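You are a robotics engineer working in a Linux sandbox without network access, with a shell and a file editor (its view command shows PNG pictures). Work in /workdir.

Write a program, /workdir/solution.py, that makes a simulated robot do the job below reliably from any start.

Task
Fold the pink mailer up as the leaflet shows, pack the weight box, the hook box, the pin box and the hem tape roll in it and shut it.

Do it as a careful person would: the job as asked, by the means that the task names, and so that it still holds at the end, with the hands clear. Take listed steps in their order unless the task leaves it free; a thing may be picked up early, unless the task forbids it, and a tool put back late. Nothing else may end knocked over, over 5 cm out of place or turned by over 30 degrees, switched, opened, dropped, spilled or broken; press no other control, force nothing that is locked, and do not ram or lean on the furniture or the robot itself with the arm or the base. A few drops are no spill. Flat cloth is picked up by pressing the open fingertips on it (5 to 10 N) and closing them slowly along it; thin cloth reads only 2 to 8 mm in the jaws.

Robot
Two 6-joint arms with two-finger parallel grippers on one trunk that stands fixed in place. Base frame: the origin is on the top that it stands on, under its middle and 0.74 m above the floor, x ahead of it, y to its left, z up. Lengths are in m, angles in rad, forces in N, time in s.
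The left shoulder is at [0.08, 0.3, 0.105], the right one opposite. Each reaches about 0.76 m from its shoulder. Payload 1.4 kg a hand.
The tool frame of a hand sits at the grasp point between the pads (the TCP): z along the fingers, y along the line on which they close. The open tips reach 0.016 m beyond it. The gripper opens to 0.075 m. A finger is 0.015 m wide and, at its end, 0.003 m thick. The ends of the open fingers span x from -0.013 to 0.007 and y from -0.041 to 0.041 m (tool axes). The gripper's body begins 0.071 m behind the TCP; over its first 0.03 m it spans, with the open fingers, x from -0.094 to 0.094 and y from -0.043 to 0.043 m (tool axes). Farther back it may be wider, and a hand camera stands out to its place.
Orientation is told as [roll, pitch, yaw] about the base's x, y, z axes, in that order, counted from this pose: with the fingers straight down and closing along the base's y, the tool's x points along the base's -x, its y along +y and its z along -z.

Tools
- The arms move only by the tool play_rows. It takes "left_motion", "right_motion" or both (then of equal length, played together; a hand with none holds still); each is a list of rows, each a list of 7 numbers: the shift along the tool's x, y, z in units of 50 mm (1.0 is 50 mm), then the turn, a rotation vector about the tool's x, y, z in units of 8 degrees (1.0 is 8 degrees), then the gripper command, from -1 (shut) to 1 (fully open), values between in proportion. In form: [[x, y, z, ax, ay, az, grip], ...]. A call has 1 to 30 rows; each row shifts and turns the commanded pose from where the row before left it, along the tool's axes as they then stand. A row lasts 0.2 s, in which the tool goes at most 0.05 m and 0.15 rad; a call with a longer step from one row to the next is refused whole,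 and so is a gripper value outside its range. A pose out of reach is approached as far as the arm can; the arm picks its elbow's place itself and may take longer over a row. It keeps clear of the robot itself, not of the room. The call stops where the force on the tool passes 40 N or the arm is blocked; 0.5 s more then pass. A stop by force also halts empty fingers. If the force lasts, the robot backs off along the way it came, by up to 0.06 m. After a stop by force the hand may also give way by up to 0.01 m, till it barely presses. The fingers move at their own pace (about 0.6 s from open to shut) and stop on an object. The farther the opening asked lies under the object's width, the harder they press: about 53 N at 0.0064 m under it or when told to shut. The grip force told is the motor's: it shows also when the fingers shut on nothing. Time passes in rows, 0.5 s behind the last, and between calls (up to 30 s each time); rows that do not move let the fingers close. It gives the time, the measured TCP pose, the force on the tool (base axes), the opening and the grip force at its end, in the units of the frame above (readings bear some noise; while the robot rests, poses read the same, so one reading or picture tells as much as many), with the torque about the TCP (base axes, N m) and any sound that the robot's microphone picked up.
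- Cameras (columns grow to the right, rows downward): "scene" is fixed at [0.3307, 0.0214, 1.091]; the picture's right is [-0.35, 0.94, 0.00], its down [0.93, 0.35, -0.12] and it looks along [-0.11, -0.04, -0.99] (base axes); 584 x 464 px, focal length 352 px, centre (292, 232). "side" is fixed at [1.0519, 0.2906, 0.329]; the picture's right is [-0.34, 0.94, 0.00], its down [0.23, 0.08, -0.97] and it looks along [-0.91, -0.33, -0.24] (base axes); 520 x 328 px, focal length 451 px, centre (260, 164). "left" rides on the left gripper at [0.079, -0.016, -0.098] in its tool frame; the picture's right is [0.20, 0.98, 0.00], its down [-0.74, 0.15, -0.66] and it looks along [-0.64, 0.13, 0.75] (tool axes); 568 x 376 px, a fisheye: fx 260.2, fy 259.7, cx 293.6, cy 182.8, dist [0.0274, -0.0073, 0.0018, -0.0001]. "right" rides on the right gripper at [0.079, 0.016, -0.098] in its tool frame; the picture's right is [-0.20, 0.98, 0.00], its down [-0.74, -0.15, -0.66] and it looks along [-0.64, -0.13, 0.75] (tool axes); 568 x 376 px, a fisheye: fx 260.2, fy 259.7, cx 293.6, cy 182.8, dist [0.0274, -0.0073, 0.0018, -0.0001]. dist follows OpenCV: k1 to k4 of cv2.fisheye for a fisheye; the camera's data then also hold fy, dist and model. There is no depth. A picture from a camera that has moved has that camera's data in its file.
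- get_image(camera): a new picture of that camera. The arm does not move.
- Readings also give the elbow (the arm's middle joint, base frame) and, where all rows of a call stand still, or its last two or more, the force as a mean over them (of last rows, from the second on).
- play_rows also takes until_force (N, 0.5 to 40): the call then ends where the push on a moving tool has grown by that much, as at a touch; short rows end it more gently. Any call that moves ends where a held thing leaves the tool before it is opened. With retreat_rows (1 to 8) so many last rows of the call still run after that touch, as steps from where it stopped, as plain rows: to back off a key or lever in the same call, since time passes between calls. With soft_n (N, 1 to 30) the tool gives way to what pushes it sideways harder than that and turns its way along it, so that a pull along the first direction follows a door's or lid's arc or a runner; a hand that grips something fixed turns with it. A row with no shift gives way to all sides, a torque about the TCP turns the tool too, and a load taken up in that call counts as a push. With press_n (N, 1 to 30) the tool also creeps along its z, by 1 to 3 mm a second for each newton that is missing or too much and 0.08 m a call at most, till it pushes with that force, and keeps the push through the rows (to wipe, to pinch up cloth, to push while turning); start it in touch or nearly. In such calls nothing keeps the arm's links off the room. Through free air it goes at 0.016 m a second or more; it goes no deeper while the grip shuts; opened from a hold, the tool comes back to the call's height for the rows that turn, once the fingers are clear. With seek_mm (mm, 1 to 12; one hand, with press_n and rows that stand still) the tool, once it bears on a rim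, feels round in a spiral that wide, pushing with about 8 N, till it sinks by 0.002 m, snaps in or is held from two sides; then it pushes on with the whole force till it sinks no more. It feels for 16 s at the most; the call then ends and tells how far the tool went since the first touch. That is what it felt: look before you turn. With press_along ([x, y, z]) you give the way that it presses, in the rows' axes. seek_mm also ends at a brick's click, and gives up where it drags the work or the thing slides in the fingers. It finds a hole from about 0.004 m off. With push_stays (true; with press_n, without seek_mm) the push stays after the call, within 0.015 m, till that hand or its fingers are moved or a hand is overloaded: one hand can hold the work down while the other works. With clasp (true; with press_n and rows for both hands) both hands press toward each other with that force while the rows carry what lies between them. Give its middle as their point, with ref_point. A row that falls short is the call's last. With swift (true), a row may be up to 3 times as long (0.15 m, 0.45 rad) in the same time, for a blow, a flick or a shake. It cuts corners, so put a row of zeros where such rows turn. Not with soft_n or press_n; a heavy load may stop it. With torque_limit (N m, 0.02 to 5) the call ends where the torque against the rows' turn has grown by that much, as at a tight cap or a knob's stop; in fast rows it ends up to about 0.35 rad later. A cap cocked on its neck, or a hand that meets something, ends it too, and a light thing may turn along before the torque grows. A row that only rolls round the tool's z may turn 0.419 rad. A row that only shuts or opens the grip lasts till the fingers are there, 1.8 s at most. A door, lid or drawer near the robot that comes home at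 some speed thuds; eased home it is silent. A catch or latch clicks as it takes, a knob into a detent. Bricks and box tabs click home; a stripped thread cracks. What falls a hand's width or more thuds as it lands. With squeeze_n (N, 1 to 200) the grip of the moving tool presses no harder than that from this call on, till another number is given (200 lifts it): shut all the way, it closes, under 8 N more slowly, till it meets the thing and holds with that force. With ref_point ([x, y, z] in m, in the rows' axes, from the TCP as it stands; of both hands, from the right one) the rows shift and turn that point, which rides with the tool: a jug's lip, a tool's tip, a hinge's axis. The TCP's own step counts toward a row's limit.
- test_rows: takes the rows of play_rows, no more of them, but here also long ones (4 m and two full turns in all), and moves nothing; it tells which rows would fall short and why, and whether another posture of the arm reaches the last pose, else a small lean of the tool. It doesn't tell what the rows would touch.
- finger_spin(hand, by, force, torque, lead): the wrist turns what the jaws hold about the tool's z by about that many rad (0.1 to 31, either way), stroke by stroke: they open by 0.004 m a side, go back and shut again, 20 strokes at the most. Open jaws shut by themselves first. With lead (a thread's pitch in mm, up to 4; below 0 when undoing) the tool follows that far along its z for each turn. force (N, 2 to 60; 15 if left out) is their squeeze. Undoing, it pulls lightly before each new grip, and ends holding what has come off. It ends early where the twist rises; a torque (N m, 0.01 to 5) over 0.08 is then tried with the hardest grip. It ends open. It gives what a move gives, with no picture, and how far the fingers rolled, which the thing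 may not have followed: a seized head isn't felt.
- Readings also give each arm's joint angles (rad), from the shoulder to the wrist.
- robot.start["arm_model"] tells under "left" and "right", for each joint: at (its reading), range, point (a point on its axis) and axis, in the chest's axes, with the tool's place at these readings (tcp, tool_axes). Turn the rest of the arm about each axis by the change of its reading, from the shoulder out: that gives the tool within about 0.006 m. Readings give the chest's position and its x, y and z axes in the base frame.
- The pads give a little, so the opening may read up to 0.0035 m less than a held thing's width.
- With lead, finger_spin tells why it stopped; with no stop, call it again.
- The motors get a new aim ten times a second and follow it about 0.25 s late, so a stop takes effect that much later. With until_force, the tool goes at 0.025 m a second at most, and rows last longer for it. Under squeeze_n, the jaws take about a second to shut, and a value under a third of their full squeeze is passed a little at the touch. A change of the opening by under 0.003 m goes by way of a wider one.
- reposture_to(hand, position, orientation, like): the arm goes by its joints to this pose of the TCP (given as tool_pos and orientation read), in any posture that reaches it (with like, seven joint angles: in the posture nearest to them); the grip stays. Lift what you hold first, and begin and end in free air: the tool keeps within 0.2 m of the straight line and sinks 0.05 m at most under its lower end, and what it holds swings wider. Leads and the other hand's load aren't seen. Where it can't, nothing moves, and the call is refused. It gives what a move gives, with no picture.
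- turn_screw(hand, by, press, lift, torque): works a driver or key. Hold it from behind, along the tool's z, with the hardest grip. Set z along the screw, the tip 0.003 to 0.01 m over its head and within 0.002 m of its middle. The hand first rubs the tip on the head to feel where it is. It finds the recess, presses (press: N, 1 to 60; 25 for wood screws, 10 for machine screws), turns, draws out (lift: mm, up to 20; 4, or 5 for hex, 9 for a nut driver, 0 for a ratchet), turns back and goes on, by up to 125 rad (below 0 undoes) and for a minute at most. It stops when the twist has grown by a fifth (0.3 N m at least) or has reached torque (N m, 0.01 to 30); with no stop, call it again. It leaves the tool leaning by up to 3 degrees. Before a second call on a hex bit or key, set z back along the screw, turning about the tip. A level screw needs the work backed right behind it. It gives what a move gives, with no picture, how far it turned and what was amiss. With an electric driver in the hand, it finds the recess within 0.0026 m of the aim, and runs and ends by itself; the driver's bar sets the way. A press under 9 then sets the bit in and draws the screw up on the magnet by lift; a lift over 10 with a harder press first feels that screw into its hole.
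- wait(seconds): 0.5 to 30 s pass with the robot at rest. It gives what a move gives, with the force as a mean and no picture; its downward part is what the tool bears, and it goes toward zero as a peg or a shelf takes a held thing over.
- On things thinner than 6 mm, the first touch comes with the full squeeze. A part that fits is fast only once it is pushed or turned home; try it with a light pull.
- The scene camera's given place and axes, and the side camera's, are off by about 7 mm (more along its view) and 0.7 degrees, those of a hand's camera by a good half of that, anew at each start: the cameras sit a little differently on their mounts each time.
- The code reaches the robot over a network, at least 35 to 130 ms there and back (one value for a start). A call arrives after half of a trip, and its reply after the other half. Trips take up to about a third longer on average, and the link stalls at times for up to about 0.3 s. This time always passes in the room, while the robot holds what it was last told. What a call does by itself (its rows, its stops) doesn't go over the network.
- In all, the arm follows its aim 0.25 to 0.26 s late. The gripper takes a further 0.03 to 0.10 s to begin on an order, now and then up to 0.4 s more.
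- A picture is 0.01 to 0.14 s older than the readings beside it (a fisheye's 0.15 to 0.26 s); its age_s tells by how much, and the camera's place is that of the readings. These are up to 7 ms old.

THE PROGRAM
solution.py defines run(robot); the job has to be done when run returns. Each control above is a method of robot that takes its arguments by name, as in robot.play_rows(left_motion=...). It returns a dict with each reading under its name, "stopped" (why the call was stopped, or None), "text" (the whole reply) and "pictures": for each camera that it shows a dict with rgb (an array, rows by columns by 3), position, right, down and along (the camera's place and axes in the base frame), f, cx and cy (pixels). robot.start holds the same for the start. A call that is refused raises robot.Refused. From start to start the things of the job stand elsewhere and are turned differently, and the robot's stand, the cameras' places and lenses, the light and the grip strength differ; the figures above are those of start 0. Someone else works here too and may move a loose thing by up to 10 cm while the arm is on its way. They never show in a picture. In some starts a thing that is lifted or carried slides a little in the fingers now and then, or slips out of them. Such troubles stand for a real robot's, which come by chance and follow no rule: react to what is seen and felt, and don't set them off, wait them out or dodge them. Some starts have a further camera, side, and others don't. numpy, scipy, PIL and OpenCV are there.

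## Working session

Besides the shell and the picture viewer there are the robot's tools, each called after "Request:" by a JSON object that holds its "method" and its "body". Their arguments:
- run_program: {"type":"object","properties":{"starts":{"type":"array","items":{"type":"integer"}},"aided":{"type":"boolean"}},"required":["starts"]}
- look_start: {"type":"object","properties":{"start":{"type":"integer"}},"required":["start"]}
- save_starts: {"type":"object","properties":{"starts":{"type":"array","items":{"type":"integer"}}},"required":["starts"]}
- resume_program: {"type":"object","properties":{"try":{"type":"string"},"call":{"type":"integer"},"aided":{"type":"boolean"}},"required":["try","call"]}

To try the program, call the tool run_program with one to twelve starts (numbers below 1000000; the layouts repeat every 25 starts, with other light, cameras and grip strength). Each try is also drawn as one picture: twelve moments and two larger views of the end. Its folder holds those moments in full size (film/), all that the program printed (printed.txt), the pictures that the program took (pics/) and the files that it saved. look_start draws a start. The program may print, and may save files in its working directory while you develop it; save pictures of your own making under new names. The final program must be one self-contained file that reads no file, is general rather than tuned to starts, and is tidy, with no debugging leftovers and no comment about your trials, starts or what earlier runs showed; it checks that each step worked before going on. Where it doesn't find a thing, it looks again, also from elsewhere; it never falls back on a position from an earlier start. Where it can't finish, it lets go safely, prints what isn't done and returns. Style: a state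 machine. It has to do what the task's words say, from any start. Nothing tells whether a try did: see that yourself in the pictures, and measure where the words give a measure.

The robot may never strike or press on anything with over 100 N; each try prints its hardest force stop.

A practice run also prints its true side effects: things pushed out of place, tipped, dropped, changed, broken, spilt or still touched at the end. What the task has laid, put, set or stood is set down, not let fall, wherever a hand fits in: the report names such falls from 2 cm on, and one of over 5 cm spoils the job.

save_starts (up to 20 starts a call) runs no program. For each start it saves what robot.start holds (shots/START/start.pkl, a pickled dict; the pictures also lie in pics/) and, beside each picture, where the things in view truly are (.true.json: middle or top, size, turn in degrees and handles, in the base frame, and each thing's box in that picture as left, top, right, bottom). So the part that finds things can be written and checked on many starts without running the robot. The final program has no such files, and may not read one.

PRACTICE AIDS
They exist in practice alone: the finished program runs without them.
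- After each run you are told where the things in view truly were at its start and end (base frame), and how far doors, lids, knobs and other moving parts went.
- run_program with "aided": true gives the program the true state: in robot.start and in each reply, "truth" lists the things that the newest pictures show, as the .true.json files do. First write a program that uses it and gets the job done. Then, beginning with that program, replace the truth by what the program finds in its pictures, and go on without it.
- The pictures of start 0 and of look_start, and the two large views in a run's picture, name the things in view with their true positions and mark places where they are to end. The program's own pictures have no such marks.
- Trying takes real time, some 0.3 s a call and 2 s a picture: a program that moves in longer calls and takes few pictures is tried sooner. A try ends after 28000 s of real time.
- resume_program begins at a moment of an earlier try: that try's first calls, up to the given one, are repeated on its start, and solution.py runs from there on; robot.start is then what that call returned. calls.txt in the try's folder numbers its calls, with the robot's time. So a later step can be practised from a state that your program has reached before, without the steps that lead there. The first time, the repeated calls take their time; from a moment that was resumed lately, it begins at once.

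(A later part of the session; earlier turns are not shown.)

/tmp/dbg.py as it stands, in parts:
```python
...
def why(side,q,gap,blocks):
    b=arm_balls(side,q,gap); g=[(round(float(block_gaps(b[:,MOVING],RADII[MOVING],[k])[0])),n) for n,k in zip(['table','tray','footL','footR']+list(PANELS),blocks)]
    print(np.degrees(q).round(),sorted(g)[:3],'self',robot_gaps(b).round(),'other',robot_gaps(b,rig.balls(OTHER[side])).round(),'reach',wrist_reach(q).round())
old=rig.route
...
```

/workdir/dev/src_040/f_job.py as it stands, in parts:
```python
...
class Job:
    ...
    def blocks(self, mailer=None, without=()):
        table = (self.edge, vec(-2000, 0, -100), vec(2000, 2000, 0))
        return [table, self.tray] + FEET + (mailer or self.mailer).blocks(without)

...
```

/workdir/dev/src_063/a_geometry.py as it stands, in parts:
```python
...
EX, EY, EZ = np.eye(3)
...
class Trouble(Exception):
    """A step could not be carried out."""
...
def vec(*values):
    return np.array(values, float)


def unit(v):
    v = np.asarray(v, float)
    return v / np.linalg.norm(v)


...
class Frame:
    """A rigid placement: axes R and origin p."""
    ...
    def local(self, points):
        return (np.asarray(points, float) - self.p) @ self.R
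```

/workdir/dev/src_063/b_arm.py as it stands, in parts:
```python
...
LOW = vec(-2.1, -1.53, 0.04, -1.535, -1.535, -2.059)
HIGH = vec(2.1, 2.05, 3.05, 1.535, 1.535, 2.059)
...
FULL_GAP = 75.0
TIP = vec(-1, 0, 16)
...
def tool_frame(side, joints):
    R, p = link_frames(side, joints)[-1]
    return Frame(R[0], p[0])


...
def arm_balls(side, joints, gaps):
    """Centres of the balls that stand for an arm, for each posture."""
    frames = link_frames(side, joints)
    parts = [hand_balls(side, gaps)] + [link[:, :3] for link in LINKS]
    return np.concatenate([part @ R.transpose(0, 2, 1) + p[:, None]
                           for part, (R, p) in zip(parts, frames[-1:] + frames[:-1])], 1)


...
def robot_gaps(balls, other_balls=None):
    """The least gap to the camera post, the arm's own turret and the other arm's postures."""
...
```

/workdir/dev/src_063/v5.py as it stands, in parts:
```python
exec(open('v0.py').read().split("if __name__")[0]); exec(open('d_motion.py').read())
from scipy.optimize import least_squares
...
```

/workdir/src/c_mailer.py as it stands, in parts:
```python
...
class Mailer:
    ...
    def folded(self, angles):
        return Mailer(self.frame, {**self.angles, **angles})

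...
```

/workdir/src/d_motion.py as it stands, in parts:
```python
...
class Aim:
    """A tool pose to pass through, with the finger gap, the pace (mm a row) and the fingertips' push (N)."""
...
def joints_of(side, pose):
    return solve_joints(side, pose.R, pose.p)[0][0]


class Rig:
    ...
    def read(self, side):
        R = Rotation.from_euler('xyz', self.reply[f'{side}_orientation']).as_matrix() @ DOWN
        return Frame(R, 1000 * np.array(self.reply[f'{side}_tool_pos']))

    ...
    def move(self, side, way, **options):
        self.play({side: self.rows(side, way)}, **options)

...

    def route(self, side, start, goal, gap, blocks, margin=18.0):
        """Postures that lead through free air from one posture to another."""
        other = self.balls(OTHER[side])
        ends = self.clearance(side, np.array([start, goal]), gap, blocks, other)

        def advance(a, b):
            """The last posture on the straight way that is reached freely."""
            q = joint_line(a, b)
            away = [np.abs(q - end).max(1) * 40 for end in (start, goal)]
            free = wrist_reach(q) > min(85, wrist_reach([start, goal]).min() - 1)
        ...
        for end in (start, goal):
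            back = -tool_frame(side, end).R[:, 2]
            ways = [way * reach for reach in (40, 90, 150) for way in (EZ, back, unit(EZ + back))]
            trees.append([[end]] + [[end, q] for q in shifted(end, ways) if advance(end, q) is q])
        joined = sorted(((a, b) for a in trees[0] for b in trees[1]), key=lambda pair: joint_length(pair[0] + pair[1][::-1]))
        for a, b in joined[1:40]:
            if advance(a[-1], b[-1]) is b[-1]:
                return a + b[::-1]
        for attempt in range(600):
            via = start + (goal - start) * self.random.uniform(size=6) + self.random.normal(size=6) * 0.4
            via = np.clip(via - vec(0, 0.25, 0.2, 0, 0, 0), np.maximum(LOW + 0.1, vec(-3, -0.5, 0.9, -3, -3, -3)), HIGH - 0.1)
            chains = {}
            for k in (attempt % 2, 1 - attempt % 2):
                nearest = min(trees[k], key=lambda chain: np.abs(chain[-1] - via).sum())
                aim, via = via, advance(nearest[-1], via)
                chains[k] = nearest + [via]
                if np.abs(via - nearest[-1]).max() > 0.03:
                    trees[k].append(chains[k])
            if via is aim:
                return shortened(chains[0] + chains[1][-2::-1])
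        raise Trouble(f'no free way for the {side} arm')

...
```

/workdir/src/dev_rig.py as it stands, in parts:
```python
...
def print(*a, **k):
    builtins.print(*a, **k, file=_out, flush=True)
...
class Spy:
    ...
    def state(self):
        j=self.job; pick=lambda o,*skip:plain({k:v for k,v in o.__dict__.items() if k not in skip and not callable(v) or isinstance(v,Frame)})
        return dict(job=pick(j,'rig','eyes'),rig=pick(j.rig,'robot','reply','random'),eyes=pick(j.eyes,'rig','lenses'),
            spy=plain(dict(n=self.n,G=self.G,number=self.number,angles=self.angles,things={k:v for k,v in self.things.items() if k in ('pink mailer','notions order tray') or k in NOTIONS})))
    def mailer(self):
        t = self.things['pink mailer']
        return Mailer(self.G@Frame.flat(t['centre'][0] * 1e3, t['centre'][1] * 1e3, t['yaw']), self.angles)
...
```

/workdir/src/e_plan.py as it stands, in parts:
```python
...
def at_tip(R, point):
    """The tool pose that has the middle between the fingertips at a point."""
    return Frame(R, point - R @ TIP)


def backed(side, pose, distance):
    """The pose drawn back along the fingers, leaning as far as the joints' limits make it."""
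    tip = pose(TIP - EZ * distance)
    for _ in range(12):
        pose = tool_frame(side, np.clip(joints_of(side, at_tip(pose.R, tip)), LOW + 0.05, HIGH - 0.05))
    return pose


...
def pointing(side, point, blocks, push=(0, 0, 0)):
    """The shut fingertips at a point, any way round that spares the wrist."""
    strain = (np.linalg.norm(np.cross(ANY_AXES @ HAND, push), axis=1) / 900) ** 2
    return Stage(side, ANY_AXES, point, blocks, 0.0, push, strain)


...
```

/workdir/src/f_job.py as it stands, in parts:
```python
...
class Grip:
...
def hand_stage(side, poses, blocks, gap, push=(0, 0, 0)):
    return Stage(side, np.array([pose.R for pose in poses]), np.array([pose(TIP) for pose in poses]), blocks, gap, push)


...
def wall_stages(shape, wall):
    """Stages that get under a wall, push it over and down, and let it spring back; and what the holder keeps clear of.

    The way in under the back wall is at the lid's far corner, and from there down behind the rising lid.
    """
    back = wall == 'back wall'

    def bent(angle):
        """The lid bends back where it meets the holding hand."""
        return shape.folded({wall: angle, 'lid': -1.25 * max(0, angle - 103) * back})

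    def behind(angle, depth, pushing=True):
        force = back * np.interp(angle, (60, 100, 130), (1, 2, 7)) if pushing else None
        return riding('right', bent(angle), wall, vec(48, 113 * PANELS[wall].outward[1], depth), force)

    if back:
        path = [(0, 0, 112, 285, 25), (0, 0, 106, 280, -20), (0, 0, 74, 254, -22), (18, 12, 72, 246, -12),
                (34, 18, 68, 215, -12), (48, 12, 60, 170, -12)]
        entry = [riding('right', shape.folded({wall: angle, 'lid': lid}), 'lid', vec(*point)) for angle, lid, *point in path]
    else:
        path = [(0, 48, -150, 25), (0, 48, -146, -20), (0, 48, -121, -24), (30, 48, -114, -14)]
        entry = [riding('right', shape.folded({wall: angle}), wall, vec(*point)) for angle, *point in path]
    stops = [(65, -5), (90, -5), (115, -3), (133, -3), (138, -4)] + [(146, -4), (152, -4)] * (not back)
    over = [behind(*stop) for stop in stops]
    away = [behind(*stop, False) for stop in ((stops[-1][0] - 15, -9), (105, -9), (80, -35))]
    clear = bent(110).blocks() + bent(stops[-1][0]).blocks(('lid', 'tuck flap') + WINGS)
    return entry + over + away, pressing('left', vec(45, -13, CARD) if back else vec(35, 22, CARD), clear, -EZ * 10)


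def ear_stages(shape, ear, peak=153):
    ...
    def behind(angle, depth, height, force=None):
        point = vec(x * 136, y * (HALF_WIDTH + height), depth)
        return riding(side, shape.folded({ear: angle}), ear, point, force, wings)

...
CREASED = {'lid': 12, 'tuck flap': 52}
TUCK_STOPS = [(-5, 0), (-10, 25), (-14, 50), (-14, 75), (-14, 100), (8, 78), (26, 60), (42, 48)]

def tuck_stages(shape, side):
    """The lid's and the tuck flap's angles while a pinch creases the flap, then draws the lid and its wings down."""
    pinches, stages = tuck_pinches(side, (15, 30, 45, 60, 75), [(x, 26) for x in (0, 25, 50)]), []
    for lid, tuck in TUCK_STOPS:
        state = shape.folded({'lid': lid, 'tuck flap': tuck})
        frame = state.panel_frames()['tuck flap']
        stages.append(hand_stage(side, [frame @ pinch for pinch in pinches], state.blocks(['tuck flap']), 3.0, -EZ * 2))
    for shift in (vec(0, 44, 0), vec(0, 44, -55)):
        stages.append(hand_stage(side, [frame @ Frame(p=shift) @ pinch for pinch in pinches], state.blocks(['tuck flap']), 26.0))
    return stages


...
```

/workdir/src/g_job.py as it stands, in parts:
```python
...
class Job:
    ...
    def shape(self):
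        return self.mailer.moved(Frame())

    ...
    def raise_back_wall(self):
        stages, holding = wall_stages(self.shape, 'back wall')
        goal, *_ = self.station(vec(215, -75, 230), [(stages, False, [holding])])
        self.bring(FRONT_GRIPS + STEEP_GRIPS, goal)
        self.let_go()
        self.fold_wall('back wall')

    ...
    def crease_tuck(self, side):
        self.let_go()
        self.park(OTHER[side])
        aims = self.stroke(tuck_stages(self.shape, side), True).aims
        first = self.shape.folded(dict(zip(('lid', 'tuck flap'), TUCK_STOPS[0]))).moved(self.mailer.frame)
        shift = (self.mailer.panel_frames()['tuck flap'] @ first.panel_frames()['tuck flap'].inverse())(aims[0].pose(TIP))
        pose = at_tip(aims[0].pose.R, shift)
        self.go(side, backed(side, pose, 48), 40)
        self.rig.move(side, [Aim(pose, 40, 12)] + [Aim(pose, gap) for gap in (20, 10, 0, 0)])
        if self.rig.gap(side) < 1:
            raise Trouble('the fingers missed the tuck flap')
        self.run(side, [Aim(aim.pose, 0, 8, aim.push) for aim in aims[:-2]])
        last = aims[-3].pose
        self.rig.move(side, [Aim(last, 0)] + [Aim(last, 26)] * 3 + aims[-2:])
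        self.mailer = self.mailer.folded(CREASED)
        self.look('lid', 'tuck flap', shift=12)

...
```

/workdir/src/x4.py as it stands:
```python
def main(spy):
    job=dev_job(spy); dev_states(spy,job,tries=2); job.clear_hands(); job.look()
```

```bash
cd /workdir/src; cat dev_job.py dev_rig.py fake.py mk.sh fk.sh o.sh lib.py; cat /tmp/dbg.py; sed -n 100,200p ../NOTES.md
```

```text
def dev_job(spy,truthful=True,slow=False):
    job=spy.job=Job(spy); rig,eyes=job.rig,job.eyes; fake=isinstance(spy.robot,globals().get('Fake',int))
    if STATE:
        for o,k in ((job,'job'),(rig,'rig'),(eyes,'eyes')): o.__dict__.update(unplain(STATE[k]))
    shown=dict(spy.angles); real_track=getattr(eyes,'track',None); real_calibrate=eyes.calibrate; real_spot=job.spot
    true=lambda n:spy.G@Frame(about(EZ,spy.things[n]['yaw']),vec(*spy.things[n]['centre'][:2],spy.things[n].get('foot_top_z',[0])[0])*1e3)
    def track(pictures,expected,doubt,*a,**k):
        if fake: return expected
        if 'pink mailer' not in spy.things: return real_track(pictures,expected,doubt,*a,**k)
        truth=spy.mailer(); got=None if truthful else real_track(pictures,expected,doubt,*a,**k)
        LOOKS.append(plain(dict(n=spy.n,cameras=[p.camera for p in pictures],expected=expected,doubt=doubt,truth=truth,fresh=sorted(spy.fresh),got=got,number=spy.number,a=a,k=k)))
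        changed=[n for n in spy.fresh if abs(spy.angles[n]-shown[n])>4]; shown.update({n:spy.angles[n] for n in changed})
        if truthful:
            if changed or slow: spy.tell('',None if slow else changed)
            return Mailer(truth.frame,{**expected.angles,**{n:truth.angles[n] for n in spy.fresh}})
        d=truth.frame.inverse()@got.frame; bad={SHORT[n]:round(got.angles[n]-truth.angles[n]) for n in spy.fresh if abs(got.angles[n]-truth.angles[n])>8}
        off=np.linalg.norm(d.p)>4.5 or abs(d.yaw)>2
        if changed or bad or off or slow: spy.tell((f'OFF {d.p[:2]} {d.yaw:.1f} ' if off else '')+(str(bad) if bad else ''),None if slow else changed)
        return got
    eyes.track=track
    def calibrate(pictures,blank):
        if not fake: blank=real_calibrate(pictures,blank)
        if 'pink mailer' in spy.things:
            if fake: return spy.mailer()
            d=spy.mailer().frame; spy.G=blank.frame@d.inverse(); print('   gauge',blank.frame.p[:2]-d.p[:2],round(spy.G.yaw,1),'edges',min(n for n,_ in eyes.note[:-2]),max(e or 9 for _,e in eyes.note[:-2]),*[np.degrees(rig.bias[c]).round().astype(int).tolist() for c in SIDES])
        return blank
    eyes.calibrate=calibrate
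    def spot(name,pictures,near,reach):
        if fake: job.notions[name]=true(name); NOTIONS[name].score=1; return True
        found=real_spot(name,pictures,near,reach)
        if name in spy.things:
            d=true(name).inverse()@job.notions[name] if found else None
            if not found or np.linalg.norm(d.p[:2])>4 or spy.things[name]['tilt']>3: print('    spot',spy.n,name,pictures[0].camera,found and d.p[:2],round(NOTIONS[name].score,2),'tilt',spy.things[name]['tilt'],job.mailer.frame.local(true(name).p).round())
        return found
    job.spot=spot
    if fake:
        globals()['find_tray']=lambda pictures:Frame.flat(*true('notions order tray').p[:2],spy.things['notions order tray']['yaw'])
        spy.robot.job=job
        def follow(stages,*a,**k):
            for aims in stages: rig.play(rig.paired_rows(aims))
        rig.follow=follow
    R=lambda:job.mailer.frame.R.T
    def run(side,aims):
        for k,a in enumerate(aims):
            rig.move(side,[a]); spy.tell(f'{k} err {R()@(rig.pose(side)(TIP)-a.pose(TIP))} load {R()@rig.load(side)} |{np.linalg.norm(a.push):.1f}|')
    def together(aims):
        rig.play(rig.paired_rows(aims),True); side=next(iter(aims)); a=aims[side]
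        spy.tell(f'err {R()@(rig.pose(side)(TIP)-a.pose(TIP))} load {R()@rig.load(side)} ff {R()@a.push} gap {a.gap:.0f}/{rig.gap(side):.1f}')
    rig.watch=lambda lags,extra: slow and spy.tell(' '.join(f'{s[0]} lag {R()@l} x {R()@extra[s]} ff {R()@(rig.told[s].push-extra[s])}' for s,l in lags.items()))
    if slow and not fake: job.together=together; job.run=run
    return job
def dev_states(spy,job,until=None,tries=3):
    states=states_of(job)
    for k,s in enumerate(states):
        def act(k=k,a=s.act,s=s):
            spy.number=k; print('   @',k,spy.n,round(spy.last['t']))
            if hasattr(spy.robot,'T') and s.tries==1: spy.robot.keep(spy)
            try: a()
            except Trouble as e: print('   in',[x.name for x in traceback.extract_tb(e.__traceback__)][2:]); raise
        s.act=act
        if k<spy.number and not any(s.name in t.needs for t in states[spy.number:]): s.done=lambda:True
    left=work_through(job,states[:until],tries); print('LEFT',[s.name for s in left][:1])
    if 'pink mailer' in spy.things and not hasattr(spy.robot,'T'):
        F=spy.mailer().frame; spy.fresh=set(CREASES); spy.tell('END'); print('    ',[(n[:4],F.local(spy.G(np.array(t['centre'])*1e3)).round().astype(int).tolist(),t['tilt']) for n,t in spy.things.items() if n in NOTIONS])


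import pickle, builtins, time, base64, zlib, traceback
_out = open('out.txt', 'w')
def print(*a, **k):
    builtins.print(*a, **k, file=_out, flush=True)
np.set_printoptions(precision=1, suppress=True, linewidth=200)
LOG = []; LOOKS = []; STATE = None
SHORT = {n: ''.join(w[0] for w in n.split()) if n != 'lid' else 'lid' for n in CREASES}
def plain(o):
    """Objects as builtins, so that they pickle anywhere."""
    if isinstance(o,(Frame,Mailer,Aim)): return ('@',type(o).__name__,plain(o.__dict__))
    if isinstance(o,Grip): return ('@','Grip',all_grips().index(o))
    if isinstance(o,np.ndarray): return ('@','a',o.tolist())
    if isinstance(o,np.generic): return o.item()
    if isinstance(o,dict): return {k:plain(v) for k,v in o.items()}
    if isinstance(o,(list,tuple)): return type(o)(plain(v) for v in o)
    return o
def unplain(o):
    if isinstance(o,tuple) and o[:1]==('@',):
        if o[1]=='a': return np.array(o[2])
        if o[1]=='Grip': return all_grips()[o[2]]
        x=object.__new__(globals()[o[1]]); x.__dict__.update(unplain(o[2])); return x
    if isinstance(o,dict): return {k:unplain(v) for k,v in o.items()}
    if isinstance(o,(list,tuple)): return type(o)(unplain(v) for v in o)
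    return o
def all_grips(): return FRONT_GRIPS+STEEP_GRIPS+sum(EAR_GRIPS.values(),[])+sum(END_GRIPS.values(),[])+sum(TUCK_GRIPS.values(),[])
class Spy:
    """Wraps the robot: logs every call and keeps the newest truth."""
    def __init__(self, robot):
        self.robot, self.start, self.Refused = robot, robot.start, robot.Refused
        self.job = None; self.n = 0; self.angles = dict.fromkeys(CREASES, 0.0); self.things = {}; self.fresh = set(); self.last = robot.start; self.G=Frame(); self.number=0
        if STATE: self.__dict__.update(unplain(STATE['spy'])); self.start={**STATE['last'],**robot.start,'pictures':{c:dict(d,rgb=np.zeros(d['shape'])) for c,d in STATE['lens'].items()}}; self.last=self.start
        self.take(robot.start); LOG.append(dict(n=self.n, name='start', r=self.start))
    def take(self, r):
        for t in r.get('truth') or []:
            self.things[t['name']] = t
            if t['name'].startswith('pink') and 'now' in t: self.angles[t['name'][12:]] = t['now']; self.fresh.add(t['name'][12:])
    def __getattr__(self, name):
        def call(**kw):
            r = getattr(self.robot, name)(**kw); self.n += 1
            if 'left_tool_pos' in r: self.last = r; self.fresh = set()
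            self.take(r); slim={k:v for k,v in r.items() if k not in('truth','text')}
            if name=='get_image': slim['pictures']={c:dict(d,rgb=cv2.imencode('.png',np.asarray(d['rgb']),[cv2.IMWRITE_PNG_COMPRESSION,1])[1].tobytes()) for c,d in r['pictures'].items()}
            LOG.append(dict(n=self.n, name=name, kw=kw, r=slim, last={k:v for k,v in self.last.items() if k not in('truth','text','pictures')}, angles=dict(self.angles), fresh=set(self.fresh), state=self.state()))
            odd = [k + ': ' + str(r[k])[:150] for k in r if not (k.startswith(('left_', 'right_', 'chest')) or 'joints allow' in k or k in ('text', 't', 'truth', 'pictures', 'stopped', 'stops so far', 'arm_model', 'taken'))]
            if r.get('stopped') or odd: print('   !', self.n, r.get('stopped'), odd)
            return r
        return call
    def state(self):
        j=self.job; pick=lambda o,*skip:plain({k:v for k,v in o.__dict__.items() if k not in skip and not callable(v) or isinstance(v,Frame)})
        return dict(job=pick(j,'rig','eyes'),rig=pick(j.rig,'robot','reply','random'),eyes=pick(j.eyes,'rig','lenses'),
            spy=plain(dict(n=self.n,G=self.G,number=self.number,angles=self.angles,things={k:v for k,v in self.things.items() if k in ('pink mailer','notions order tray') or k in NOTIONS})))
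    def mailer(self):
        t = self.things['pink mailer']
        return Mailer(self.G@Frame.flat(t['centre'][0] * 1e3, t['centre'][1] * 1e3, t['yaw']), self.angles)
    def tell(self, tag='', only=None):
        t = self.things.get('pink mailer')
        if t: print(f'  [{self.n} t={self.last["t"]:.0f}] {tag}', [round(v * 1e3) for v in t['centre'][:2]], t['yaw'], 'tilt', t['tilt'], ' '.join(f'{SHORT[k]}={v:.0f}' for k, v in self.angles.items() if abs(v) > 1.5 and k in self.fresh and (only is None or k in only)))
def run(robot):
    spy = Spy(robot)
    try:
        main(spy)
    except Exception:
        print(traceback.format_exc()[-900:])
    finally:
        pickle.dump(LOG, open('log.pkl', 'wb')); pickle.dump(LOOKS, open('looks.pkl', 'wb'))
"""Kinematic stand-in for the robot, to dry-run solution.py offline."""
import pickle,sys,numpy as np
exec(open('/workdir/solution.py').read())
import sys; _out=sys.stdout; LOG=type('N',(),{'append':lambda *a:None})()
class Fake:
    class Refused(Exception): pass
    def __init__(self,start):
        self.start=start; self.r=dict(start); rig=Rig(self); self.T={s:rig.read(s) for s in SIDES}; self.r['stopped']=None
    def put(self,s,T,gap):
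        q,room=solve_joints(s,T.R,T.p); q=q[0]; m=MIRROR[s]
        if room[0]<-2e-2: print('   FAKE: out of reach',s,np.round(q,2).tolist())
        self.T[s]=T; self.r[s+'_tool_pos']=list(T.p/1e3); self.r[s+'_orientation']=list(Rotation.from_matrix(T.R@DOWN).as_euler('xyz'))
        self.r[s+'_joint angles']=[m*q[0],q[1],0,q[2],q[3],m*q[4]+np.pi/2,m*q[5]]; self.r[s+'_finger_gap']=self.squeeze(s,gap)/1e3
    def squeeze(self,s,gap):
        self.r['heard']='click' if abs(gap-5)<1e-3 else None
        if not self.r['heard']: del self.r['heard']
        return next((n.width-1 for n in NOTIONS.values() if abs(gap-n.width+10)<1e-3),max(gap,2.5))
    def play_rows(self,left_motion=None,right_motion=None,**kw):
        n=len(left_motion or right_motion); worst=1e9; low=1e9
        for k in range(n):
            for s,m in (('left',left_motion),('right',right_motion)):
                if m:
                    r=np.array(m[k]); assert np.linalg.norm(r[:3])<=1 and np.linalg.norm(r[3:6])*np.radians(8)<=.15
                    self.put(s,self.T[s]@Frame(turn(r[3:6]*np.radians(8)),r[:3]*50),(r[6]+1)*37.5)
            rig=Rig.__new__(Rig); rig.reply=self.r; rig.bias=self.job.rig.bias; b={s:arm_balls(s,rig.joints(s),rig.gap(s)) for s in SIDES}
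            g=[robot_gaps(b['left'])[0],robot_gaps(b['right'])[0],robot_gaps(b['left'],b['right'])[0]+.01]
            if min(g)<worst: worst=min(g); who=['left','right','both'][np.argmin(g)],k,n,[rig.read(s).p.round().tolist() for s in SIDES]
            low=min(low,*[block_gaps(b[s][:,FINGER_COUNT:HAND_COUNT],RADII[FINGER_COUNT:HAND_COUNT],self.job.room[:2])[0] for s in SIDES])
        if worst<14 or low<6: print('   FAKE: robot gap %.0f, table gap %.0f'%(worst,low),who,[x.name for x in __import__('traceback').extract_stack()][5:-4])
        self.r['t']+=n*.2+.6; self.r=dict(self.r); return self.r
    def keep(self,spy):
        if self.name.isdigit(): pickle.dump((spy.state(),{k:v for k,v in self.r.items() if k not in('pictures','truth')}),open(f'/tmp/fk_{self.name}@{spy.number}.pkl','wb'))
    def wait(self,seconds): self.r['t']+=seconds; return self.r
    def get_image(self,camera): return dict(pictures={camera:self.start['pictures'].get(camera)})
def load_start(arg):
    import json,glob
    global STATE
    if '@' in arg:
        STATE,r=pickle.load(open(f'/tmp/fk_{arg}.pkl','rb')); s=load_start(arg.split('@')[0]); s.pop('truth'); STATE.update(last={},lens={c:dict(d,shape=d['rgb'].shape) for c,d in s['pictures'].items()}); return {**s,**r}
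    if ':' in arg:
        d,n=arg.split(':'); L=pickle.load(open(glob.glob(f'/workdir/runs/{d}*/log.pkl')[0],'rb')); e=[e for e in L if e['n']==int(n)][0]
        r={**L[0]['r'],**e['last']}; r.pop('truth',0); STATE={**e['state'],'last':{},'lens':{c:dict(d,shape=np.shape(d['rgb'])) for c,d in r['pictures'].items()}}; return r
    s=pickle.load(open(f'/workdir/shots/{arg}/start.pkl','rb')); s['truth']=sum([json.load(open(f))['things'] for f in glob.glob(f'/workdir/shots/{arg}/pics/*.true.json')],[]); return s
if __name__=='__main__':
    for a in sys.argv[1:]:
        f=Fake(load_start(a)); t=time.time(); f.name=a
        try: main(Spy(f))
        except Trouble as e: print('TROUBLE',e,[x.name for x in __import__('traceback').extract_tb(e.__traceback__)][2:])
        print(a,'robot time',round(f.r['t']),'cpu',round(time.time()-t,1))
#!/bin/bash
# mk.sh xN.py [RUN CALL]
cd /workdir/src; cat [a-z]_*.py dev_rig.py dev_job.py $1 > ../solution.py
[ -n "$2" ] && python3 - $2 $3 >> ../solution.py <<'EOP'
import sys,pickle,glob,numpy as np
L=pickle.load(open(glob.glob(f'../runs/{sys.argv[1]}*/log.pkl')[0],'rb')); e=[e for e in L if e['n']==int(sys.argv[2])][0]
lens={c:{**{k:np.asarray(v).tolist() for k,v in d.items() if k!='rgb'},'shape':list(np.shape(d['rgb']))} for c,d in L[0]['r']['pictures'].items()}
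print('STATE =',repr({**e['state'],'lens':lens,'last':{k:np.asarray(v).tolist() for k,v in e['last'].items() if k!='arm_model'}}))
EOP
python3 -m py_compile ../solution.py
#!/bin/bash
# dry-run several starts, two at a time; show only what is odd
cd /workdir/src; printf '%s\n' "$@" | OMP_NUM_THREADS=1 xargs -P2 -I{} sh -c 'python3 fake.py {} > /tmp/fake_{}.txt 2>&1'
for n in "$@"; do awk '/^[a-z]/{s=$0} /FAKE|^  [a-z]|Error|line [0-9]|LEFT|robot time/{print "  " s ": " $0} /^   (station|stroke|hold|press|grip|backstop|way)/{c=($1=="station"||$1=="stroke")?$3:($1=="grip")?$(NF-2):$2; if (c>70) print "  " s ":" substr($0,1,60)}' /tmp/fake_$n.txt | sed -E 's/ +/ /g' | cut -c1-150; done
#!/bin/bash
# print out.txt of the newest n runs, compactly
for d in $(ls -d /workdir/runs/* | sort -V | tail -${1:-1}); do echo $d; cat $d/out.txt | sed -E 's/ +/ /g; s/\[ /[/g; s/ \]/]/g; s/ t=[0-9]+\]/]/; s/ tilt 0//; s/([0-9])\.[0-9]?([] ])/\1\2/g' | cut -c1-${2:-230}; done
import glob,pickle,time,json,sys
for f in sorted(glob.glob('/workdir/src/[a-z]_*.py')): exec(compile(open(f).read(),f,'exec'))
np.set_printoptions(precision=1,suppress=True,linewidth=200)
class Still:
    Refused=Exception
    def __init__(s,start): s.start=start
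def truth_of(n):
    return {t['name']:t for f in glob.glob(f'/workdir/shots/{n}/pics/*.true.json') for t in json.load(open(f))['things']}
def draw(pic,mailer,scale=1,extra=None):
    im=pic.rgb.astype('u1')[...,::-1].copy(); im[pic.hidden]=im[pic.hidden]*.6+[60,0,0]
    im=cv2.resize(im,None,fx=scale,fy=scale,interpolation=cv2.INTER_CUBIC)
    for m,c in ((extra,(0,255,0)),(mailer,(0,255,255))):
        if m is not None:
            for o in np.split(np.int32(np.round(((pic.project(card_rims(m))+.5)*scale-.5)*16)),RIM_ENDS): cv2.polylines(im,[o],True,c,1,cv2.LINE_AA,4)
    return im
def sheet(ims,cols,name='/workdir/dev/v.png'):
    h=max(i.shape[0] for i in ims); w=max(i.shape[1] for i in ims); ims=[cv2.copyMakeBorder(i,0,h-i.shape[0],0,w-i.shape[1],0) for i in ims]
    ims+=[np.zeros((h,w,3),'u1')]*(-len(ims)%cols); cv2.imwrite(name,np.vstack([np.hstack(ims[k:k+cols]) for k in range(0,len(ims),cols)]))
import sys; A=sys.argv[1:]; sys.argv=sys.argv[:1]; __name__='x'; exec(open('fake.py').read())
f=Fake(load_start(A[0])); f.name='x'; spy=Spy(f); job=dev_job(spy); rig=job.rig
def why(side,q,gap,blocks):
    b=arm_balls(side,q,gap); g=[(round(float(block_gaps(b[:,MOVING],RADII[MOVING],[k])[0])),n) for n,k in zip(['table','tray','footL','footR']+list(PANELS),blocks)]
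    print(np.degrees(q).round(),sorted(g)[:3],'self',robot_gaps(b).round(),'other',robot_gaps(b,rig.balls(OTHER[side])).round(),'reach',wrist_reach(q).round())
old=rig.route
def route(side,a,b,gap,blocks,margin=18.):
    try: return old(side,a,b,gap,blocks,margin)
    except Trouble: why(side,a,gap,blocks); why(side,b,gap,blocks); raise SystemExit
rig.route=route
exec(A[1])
```

```bash
cd /workdir/src; python3 - <<'EOF'
import re
def sub(f,a,b,n=1):
    s=open(f).read(); assert s.count(a)>=1,(f,a); s=s.replace(a,b) if n==0 else s.replace(a,b,n); open(f,'w').write(s)
sub('e_plan.py','''def backed(side, pose, distance):
    """The pose drawn back along the fingers, leaning as far as the joints' limits make it."""
    tip = pose(TIP - EZ * distance)
    for _ in range(12):
        pose = tool_frame(side, np.clip(joints_of(side, at_tip(pose.R, tip)), LOW + 0.05, HIGH - 0.05))
    return pose
''','''def reachable(side, R, tip):
    """The pose with the fingertips at a point, leaning as far as the joints' limits make it."""
    for _ in range(12):
        pose = tool_frame(side, np.clip(joints_of(side, at_tip(R, tip)), LOW + 0.05, HIGH - 0.05))
        R = pose.R
    return pose


def backed(side, pose, distance):
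    """The pose drawn back along the fingers, or more steeply upward where the robot is in the way."""
    poses = [reachable(side, pose.R, pose(TIP) + unit(EZ * steep - pose.R[:, 2]) * distance) for steep in (0, 1, 8)]
    gaps = robot_gaps(arm_balls(side, [joints_of(side, pose) for pose in poses], FULL_GAP / 2))
    return poses[np.minimum(gaps, 25).argmax()]
''')
sub('f_job.py','''(26, 60), (42, 48)]''','''(26, 60), (42, 48), (16, 52)]''')
sub('f_job.py','''    for shift in (vec(0, 44, 0), vec(0, 44, -55)):
        stages.append(hand_stage(side, [frame @ Frame(p=shift) @ pinch for pinch in pinches], state.blocks(['tuck flap']), 26.0))
    return stages''','''    return stages + [hand_stage(side, [frame @ Frame(p=EY * 46) @ pinch for pinch in pinches], state.blocks(['tuck flap']), 36.0)]''')
sub('g_job.py','''for aim in aims[:-2]])
        last = aims[-3].pose
        self.rig.move(side, [Aim(last, 0)] + [Aim(last, 26)] * 3 + aims[-2:])''','''for aim in aims[:-1]])
        last = aims[-2].pose
        self.rig.move(side, [Aim(last, 0)] + [Aim(last, 36)] * 3 + aims[-1:])''')
EOF
./mk.sh x4.py; ls /tmp/fk_*@15*; time ./fk.sh 4 0 11 8
```

```text
/tmp/fk_0@15.pkl
/tmp/fk_11@15.pkl
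/tmp/fk_12@15.pkl
/tmp/fk_17@15.pkl
/tmp/fk_18@15.pkl
/tmp/fk_1@15.pkl
/tmp/fk_4@15.pkl
/tmp/fk_6@15.pkl
/tmp/fk_8@15.pkl
/tmp/fk_9@15.pkl
 fold up the back wall: no free way for the right arm
 set the box between the arms: station 38 89 [245. 40.] 260 [42, 31, 4, 0]
 fold the tuck flap: FAKE: robot gap 12, table gap 105 ('right', 3, 13, [[339.0, 292.0, 204.0], [193.0, 31.0, 146.0]]) ['<lambda>', 'crease_tuck', 'ru
 shut the lid: LEFT []
 shut the lid: 4 robot time 654 cpu 41.1
 fold up the back wall: no free way for the right arm
 set the box between the arms: station 35 95 [285. 20.] 275 [3, 31, 1, 52]
 shut the lid: LEFT []
 shut the lid: 0 robot time 629 cpu 37.0
 fold up the front wall: press 222 222 24>-30 c20
 fold up the front wall: FAKE: robot gap 30, table gap 4 ('both', 5, 8, [[203.0, 156.0, -18.0], [230.0, 90.0, -19.0]]) ['raise_front_wall', 'fold_wall
 set the box between the arms: station 44 247 [245. 60.] 260 [188, 43, 4, 0]
 fold the tuck flap: stroke right 188 0 0 0 5 37 9 0 132 0 4 60>83 c-110 | 61>
 fold the tuck flap: FAKE: robot gap 7, table gap 105 ('right', 3, 13, [[341.0, 290.0, 200.0], [189.0, 26.0, 146.0]]) ['<lambda>', 'crease_tuck', 'run
 shut the lid: LEFT []
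 shut the lid: 11 robot time 645 cpu 40.7
 fold up the back wall: no free way for the right arm
 fold in the right front ear: way 80
 fold in the right front ear: FAKE: robot gap 7, table gap 93 ('right', 6, 16, [[337.0, 289.0, 200.0], [70.0, -5.0, 53.0]]) ['<lambda>', 'fold_ear', '
 set the box between the arms: station 42 113 [225. -60.] 260 [18, 29, 52, 0]
 shut the lid: LEFT []
 shut the lid: 8 robot time 669 cpu 39.6
real	1m22.256s
user	2m37.483s
sys	0m1.100s
```

```bash
cd /workdir/src; grep -A12 "fold up the back wall" /tmp/fake_4.txt | cut -c1-260 | head -30; OMP_NUM_THREADS=1 python3 /tmp/dbg.py 4@2 "job.raise_back_wall()" | tail -4 | cut -c1-250
```

```text
fold up the back wall
   @ 2 77 108
   station 27 43 [175. -75.] 245 [25, 8]
   way 7
   legs 60.0 [('left', '32>-160 c-6', [-50.0, -57.0, 35.0], 11), ('right', '30>173 c2', [-50.0, -67.0, 36.0], 5)]
   press 7 7 24>-84 c50
   stroke right 25 0 0 0 3 4 2 2 1 0 0 0 0 0 0 60>80 c143 | 60>95 c144 | 60>95 c165 | 60>110 c138 | 60>124 c83 | 48>137 c119 | 36>155 c119 | 36>132 c123 | 36>132 c95
   in ['fold_wall', 'park', 'go', 'travel', 'travel_rows', 'route']
  no free way for the right arm
fold in the right front ear
   @ 3 125 199
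   station 4 26 [280.   5.] 275 [15, 0]
   way 11
   way 7
   legs 60.0 [('left', '32>-160 c-6', [-50.0, -57.0, 35.0], 11), ('right', '30>173 c2', [-50.0, -67.0, 36.0], 5)]
   press 7 7 24>-84 c50
   stroke right 25 0 0 0 3 4 2 2 1 0 0 0 0 0 0 60>80 c143 | 60>95 c144 | 60>95 c165 | 60>110 c138 | 60>124 c83 | 48>137 c119 | 36>155 c119 | 36>132 c123 | 36>132 c95
```

```bash
cd /workdir/src; cat > /tmp/c1.py <<'EOF'
def route(side,a,b,gap,blocks,margin=18.):
    t=time.time()
    try: r=old(side,a,b,gap,blocks,margin)
    except Trouble: r=None
    if time.time()-t>.5 or r is None:
        print('ROUTE',side,round(time.time()-t,1),r and len(r)); why(side,a,gap,blocks); why(side,b,gap,blocks); print(job.mailer.frame.local(tool_frame(side,a)(TIP)))
    if r is None: raise SystemExit
    return r
rig.route=route
job.raise_back_wall()
EOF
for n in 4 0 8; do OMP_NUM_THREADS=1 python3 /tmp/dbg.py $n@2 "$(cat /tmp/c1.py)" | grep -A3 ROUTE | cut -c1-200; done
```

```text
ROUTE right 1.0 3
[  4.  13. 120.  71. -27.  77.] [(-6, 'tuck flap'), (-5, 'right lid wing'), (-3, 'lid')] self [138.] other [128.] reach [269.]
[-12. -11. 101.  75. -38. -87.] [(47, 'tuck flap'), (56, 'footR'), (88, 'lid')] self [183.] other [135.] reach [234.]
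[ 48.  108.5  43.4]
ROUTE right 5.1 None
[  4.  17. 115.  72. -27.  77.] [(-6, 'tuck flap'), (-5, 'right lid wing'), (-3, 'lid')] self [153.] other [129.] reach [289.]
[-12. -11. 101.  75. -38. -87.] [(44, 'tuck flap'), (56, 'footR'), (73, 'right lid wing')] self [183.] other [139.] reach [234.]
[ 48.  108.5  43.4]
ROUTE right 4.8 None
[-14.   3. 132.  70. -26.  74.] [(-6, 'tuck flap'), (-5, 'right lid wing'), (-3, 'lid')] self [86.] other [86.] reach [217.]
[-12. -11. 101.  75. -38. -87.] [(32, 'tuck flap'), (56, 'footR'), (73, 'right lid wing')] self [183.] other [113.] reach [234.]
[ 48.  108.5  43.4]
```

```bash
cd /workdir/src; cat > /tmp/sub.py <<'EOF'
def sub(f,a,b,n=1):
    s=open(f).read(); assert s.count(a)>=1,(f,a); s=s.replace(a,b) if n==0 else s.replace(a,b,n); open(f,'w').write(s)
EOF
python3 - <<'EOF'
exec(open('/tmp/sub.py').read())
sub('f_job.py','''    away = [behind(*stop, False) for stop in ((stops[-1][0] - 15, -9), (105, -9), (80, -35))]
''','''    away = [behind(*stop, False) for stop in ((stops[-1][0] - 15, -9), (105, -9), (80, -35))]
    if back:
        leaning = [block for angle in (55, 75) for block in shape.folded({wall: angle, 'lid': -22}).blocks()]
        away[1:] = [behind(90, -16, False), pointing('right', vec(150, 112, 30), leaning)]
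''')
EOF
./mk.sh x4.py; for n in 4 0 8 11; do OMP_NUM_THREADS=1 python3 /tmp/dbg.py $n@2 "$(cat /tmp/c1.py)" | grep -A3 -E "ROUTE|stroke" | cut -c1-300; done
```

```text
   stroke right 29 0 0 0 3 4 2 2 1 0 0 0 0 0 0 60>80 c143 | 60>95 c144 | 60>95 c165 | 60>110 c138 | 60>124 c83 | 48>137 c119 | 36>155 c119 | 48>137 c119 | 48>119 c127 | 36>110 c128
   stroke right 31 0 0 0 4 4 3 2 1 1 1 2 0 0 0 60>80 c143 | 60>95 c144 | 60>95 c165 | 60>110 c138 | 60>124 c83 | 48>137 c119 | 48>119 c127 | 36>110 c128
   stroke right 36 0 0 0 3 5 2 2 0 0 1 2 0 0 0 60>64 c102 | 60>80 c129 | 60>80 c150 | 60>94 c123 | 60>109 c68 | 48>122 c104 | 48>122 c139 | 60>109 c110 | 48>103 c112
   stroke right 19 0 0 0 2 2 1 0 0 0 0 0 0 0 1 60>95 c144 | 60>95 c165 | 60>95 c178 | 60>110 c-174 | 60>110 c-161 | 60>124 c-141 | 48>137 c-137 | 60>124 c-154 | 60>124 c-169
```

```bash
cd /workdir/src; python3 - <<'EOF'
exec(open('/tmp/sub.py').read())
sub('d_motion.py','''    def route(self, side, start, goal, gap, blocks, margin=18.0):
        """Postures that lead through free air from one posture to another."""''','''    def route(self, side, start, goal, gap, blocks, margin):
        """Postures that lead through free air from one posture to another, by a narrower way if need be."""''')
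sub('d_motion.py','''        raise Trouble(f'no free way for the {side} arm')''','''        if margin > 8:
            return self.route(side, start, goal, gap, blocks, margin / 2)
        raise Trouble(f'no free way for the {side} arm')''')
sub('d_motion.py','''for attempt in range(600):''','''for attempt in range(400):''')
EOF
cat x4.py; ./mk.sh x4.py; time ./fk.sh 4 0 11 8 6 1
```

```text
def main(spy):
    job=dev_job(spy); dev_states(spy,job,tries=2); job.clear_hands(); job.look()
 set the box between the arms: station 38 89 [245. 40.] 260 [42, 31, 4, 0]
 fold the tuck flap: FAKE: robot gap 12, table gap 105 ('right', 3, 13, [[339.0, 292.0, 204.0], [193.0, 31.0, 146.0]]) ['<lambda>', 'crease_tuck', 'ru
 shut the lid: LEFT []
 shut the lid: 4 robot time 642 cpu 50.3
 set the box between the arms: station 35 95 [285. 20.] 275 [3, 31, 1, 52]
 shut the lid: LEFT []
 shut the lid: 0 robot time 634 cpu 39.0
 fold up the front wall: press 222 222 24>-30 c20
 fold up the front wall: FAKE: robot gap 30, table gap 4 ('both', 5, 8, [[203.0, 156.0, -18.0], [230.0, 90.0, -19.0]]) ['raise_front_wall', 'fold_wall
 set the box between the arms: station 44 247 [245. 60.] 260 [188, 43, 4, 0]
 fold the tuck flap: stroke right 188 0 0 0 5 37 9 0 132 0 4 60>83 c-110 | 61>
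 fold the tuck flap: FAKE: robot gap 7, table gap 105 ('right', 3, 13, [[341.0, 290.0, 200.0], [189.0, 26.0, 146.0]]) ['<lambda>', 'crease_tuck', 'run
 shut the lid: LEFT []
 shut the lid: 11 robot time 648 cpu 45.4
 fold in the right front ear: way 80
 fold in the right front ear: FAKE: robot gap 7, table gap 93 ('right', 6, 16, [[337.0, 289.0, 200.0], [70.0, -5.0, 53.0]]) ['<lambda>', 'fold_ear', '
 set the box between the arms: station 42 113 [225. -60.] 260 [18, 29, 52, 0]
 shut the lid: LEFT []
 shut the lid: 8 robot time 667 cpu 45.3
 set the box between the arms: station 36 89 [245. 40.] 260 [42, 31, 4, 0]
 fold the tuck flap: FAKE: robot gap 12, table gap 105 ('right', 3, 13, [[339.0, 292.0, 204.0], [193.0, 31.0, 146.0]]) ['<lambda>', 'crease_tuck', 'ru
 shut the lid: LEFT []
 shut the lid: 6 robot time 655 cpu 43.9
 set the box between the arms: station 34 89 [245. 40.] 260 [42, 31, 4, 0]
 fold the tuck flap: FAKE: robot gap 12, table gap 105 ('right', 3, 13, [[339.0, 292.0, 204.0], [193.0, 31.0, 146.0]]) ['<lambda>', 'crease_tuck', 'ru
 shut the lid: LEFT []
 shut the lid: 1 robot time 659 cpu 44.2
real	2m22.406s
user	4m27.368s
sys	0m1.862s
```

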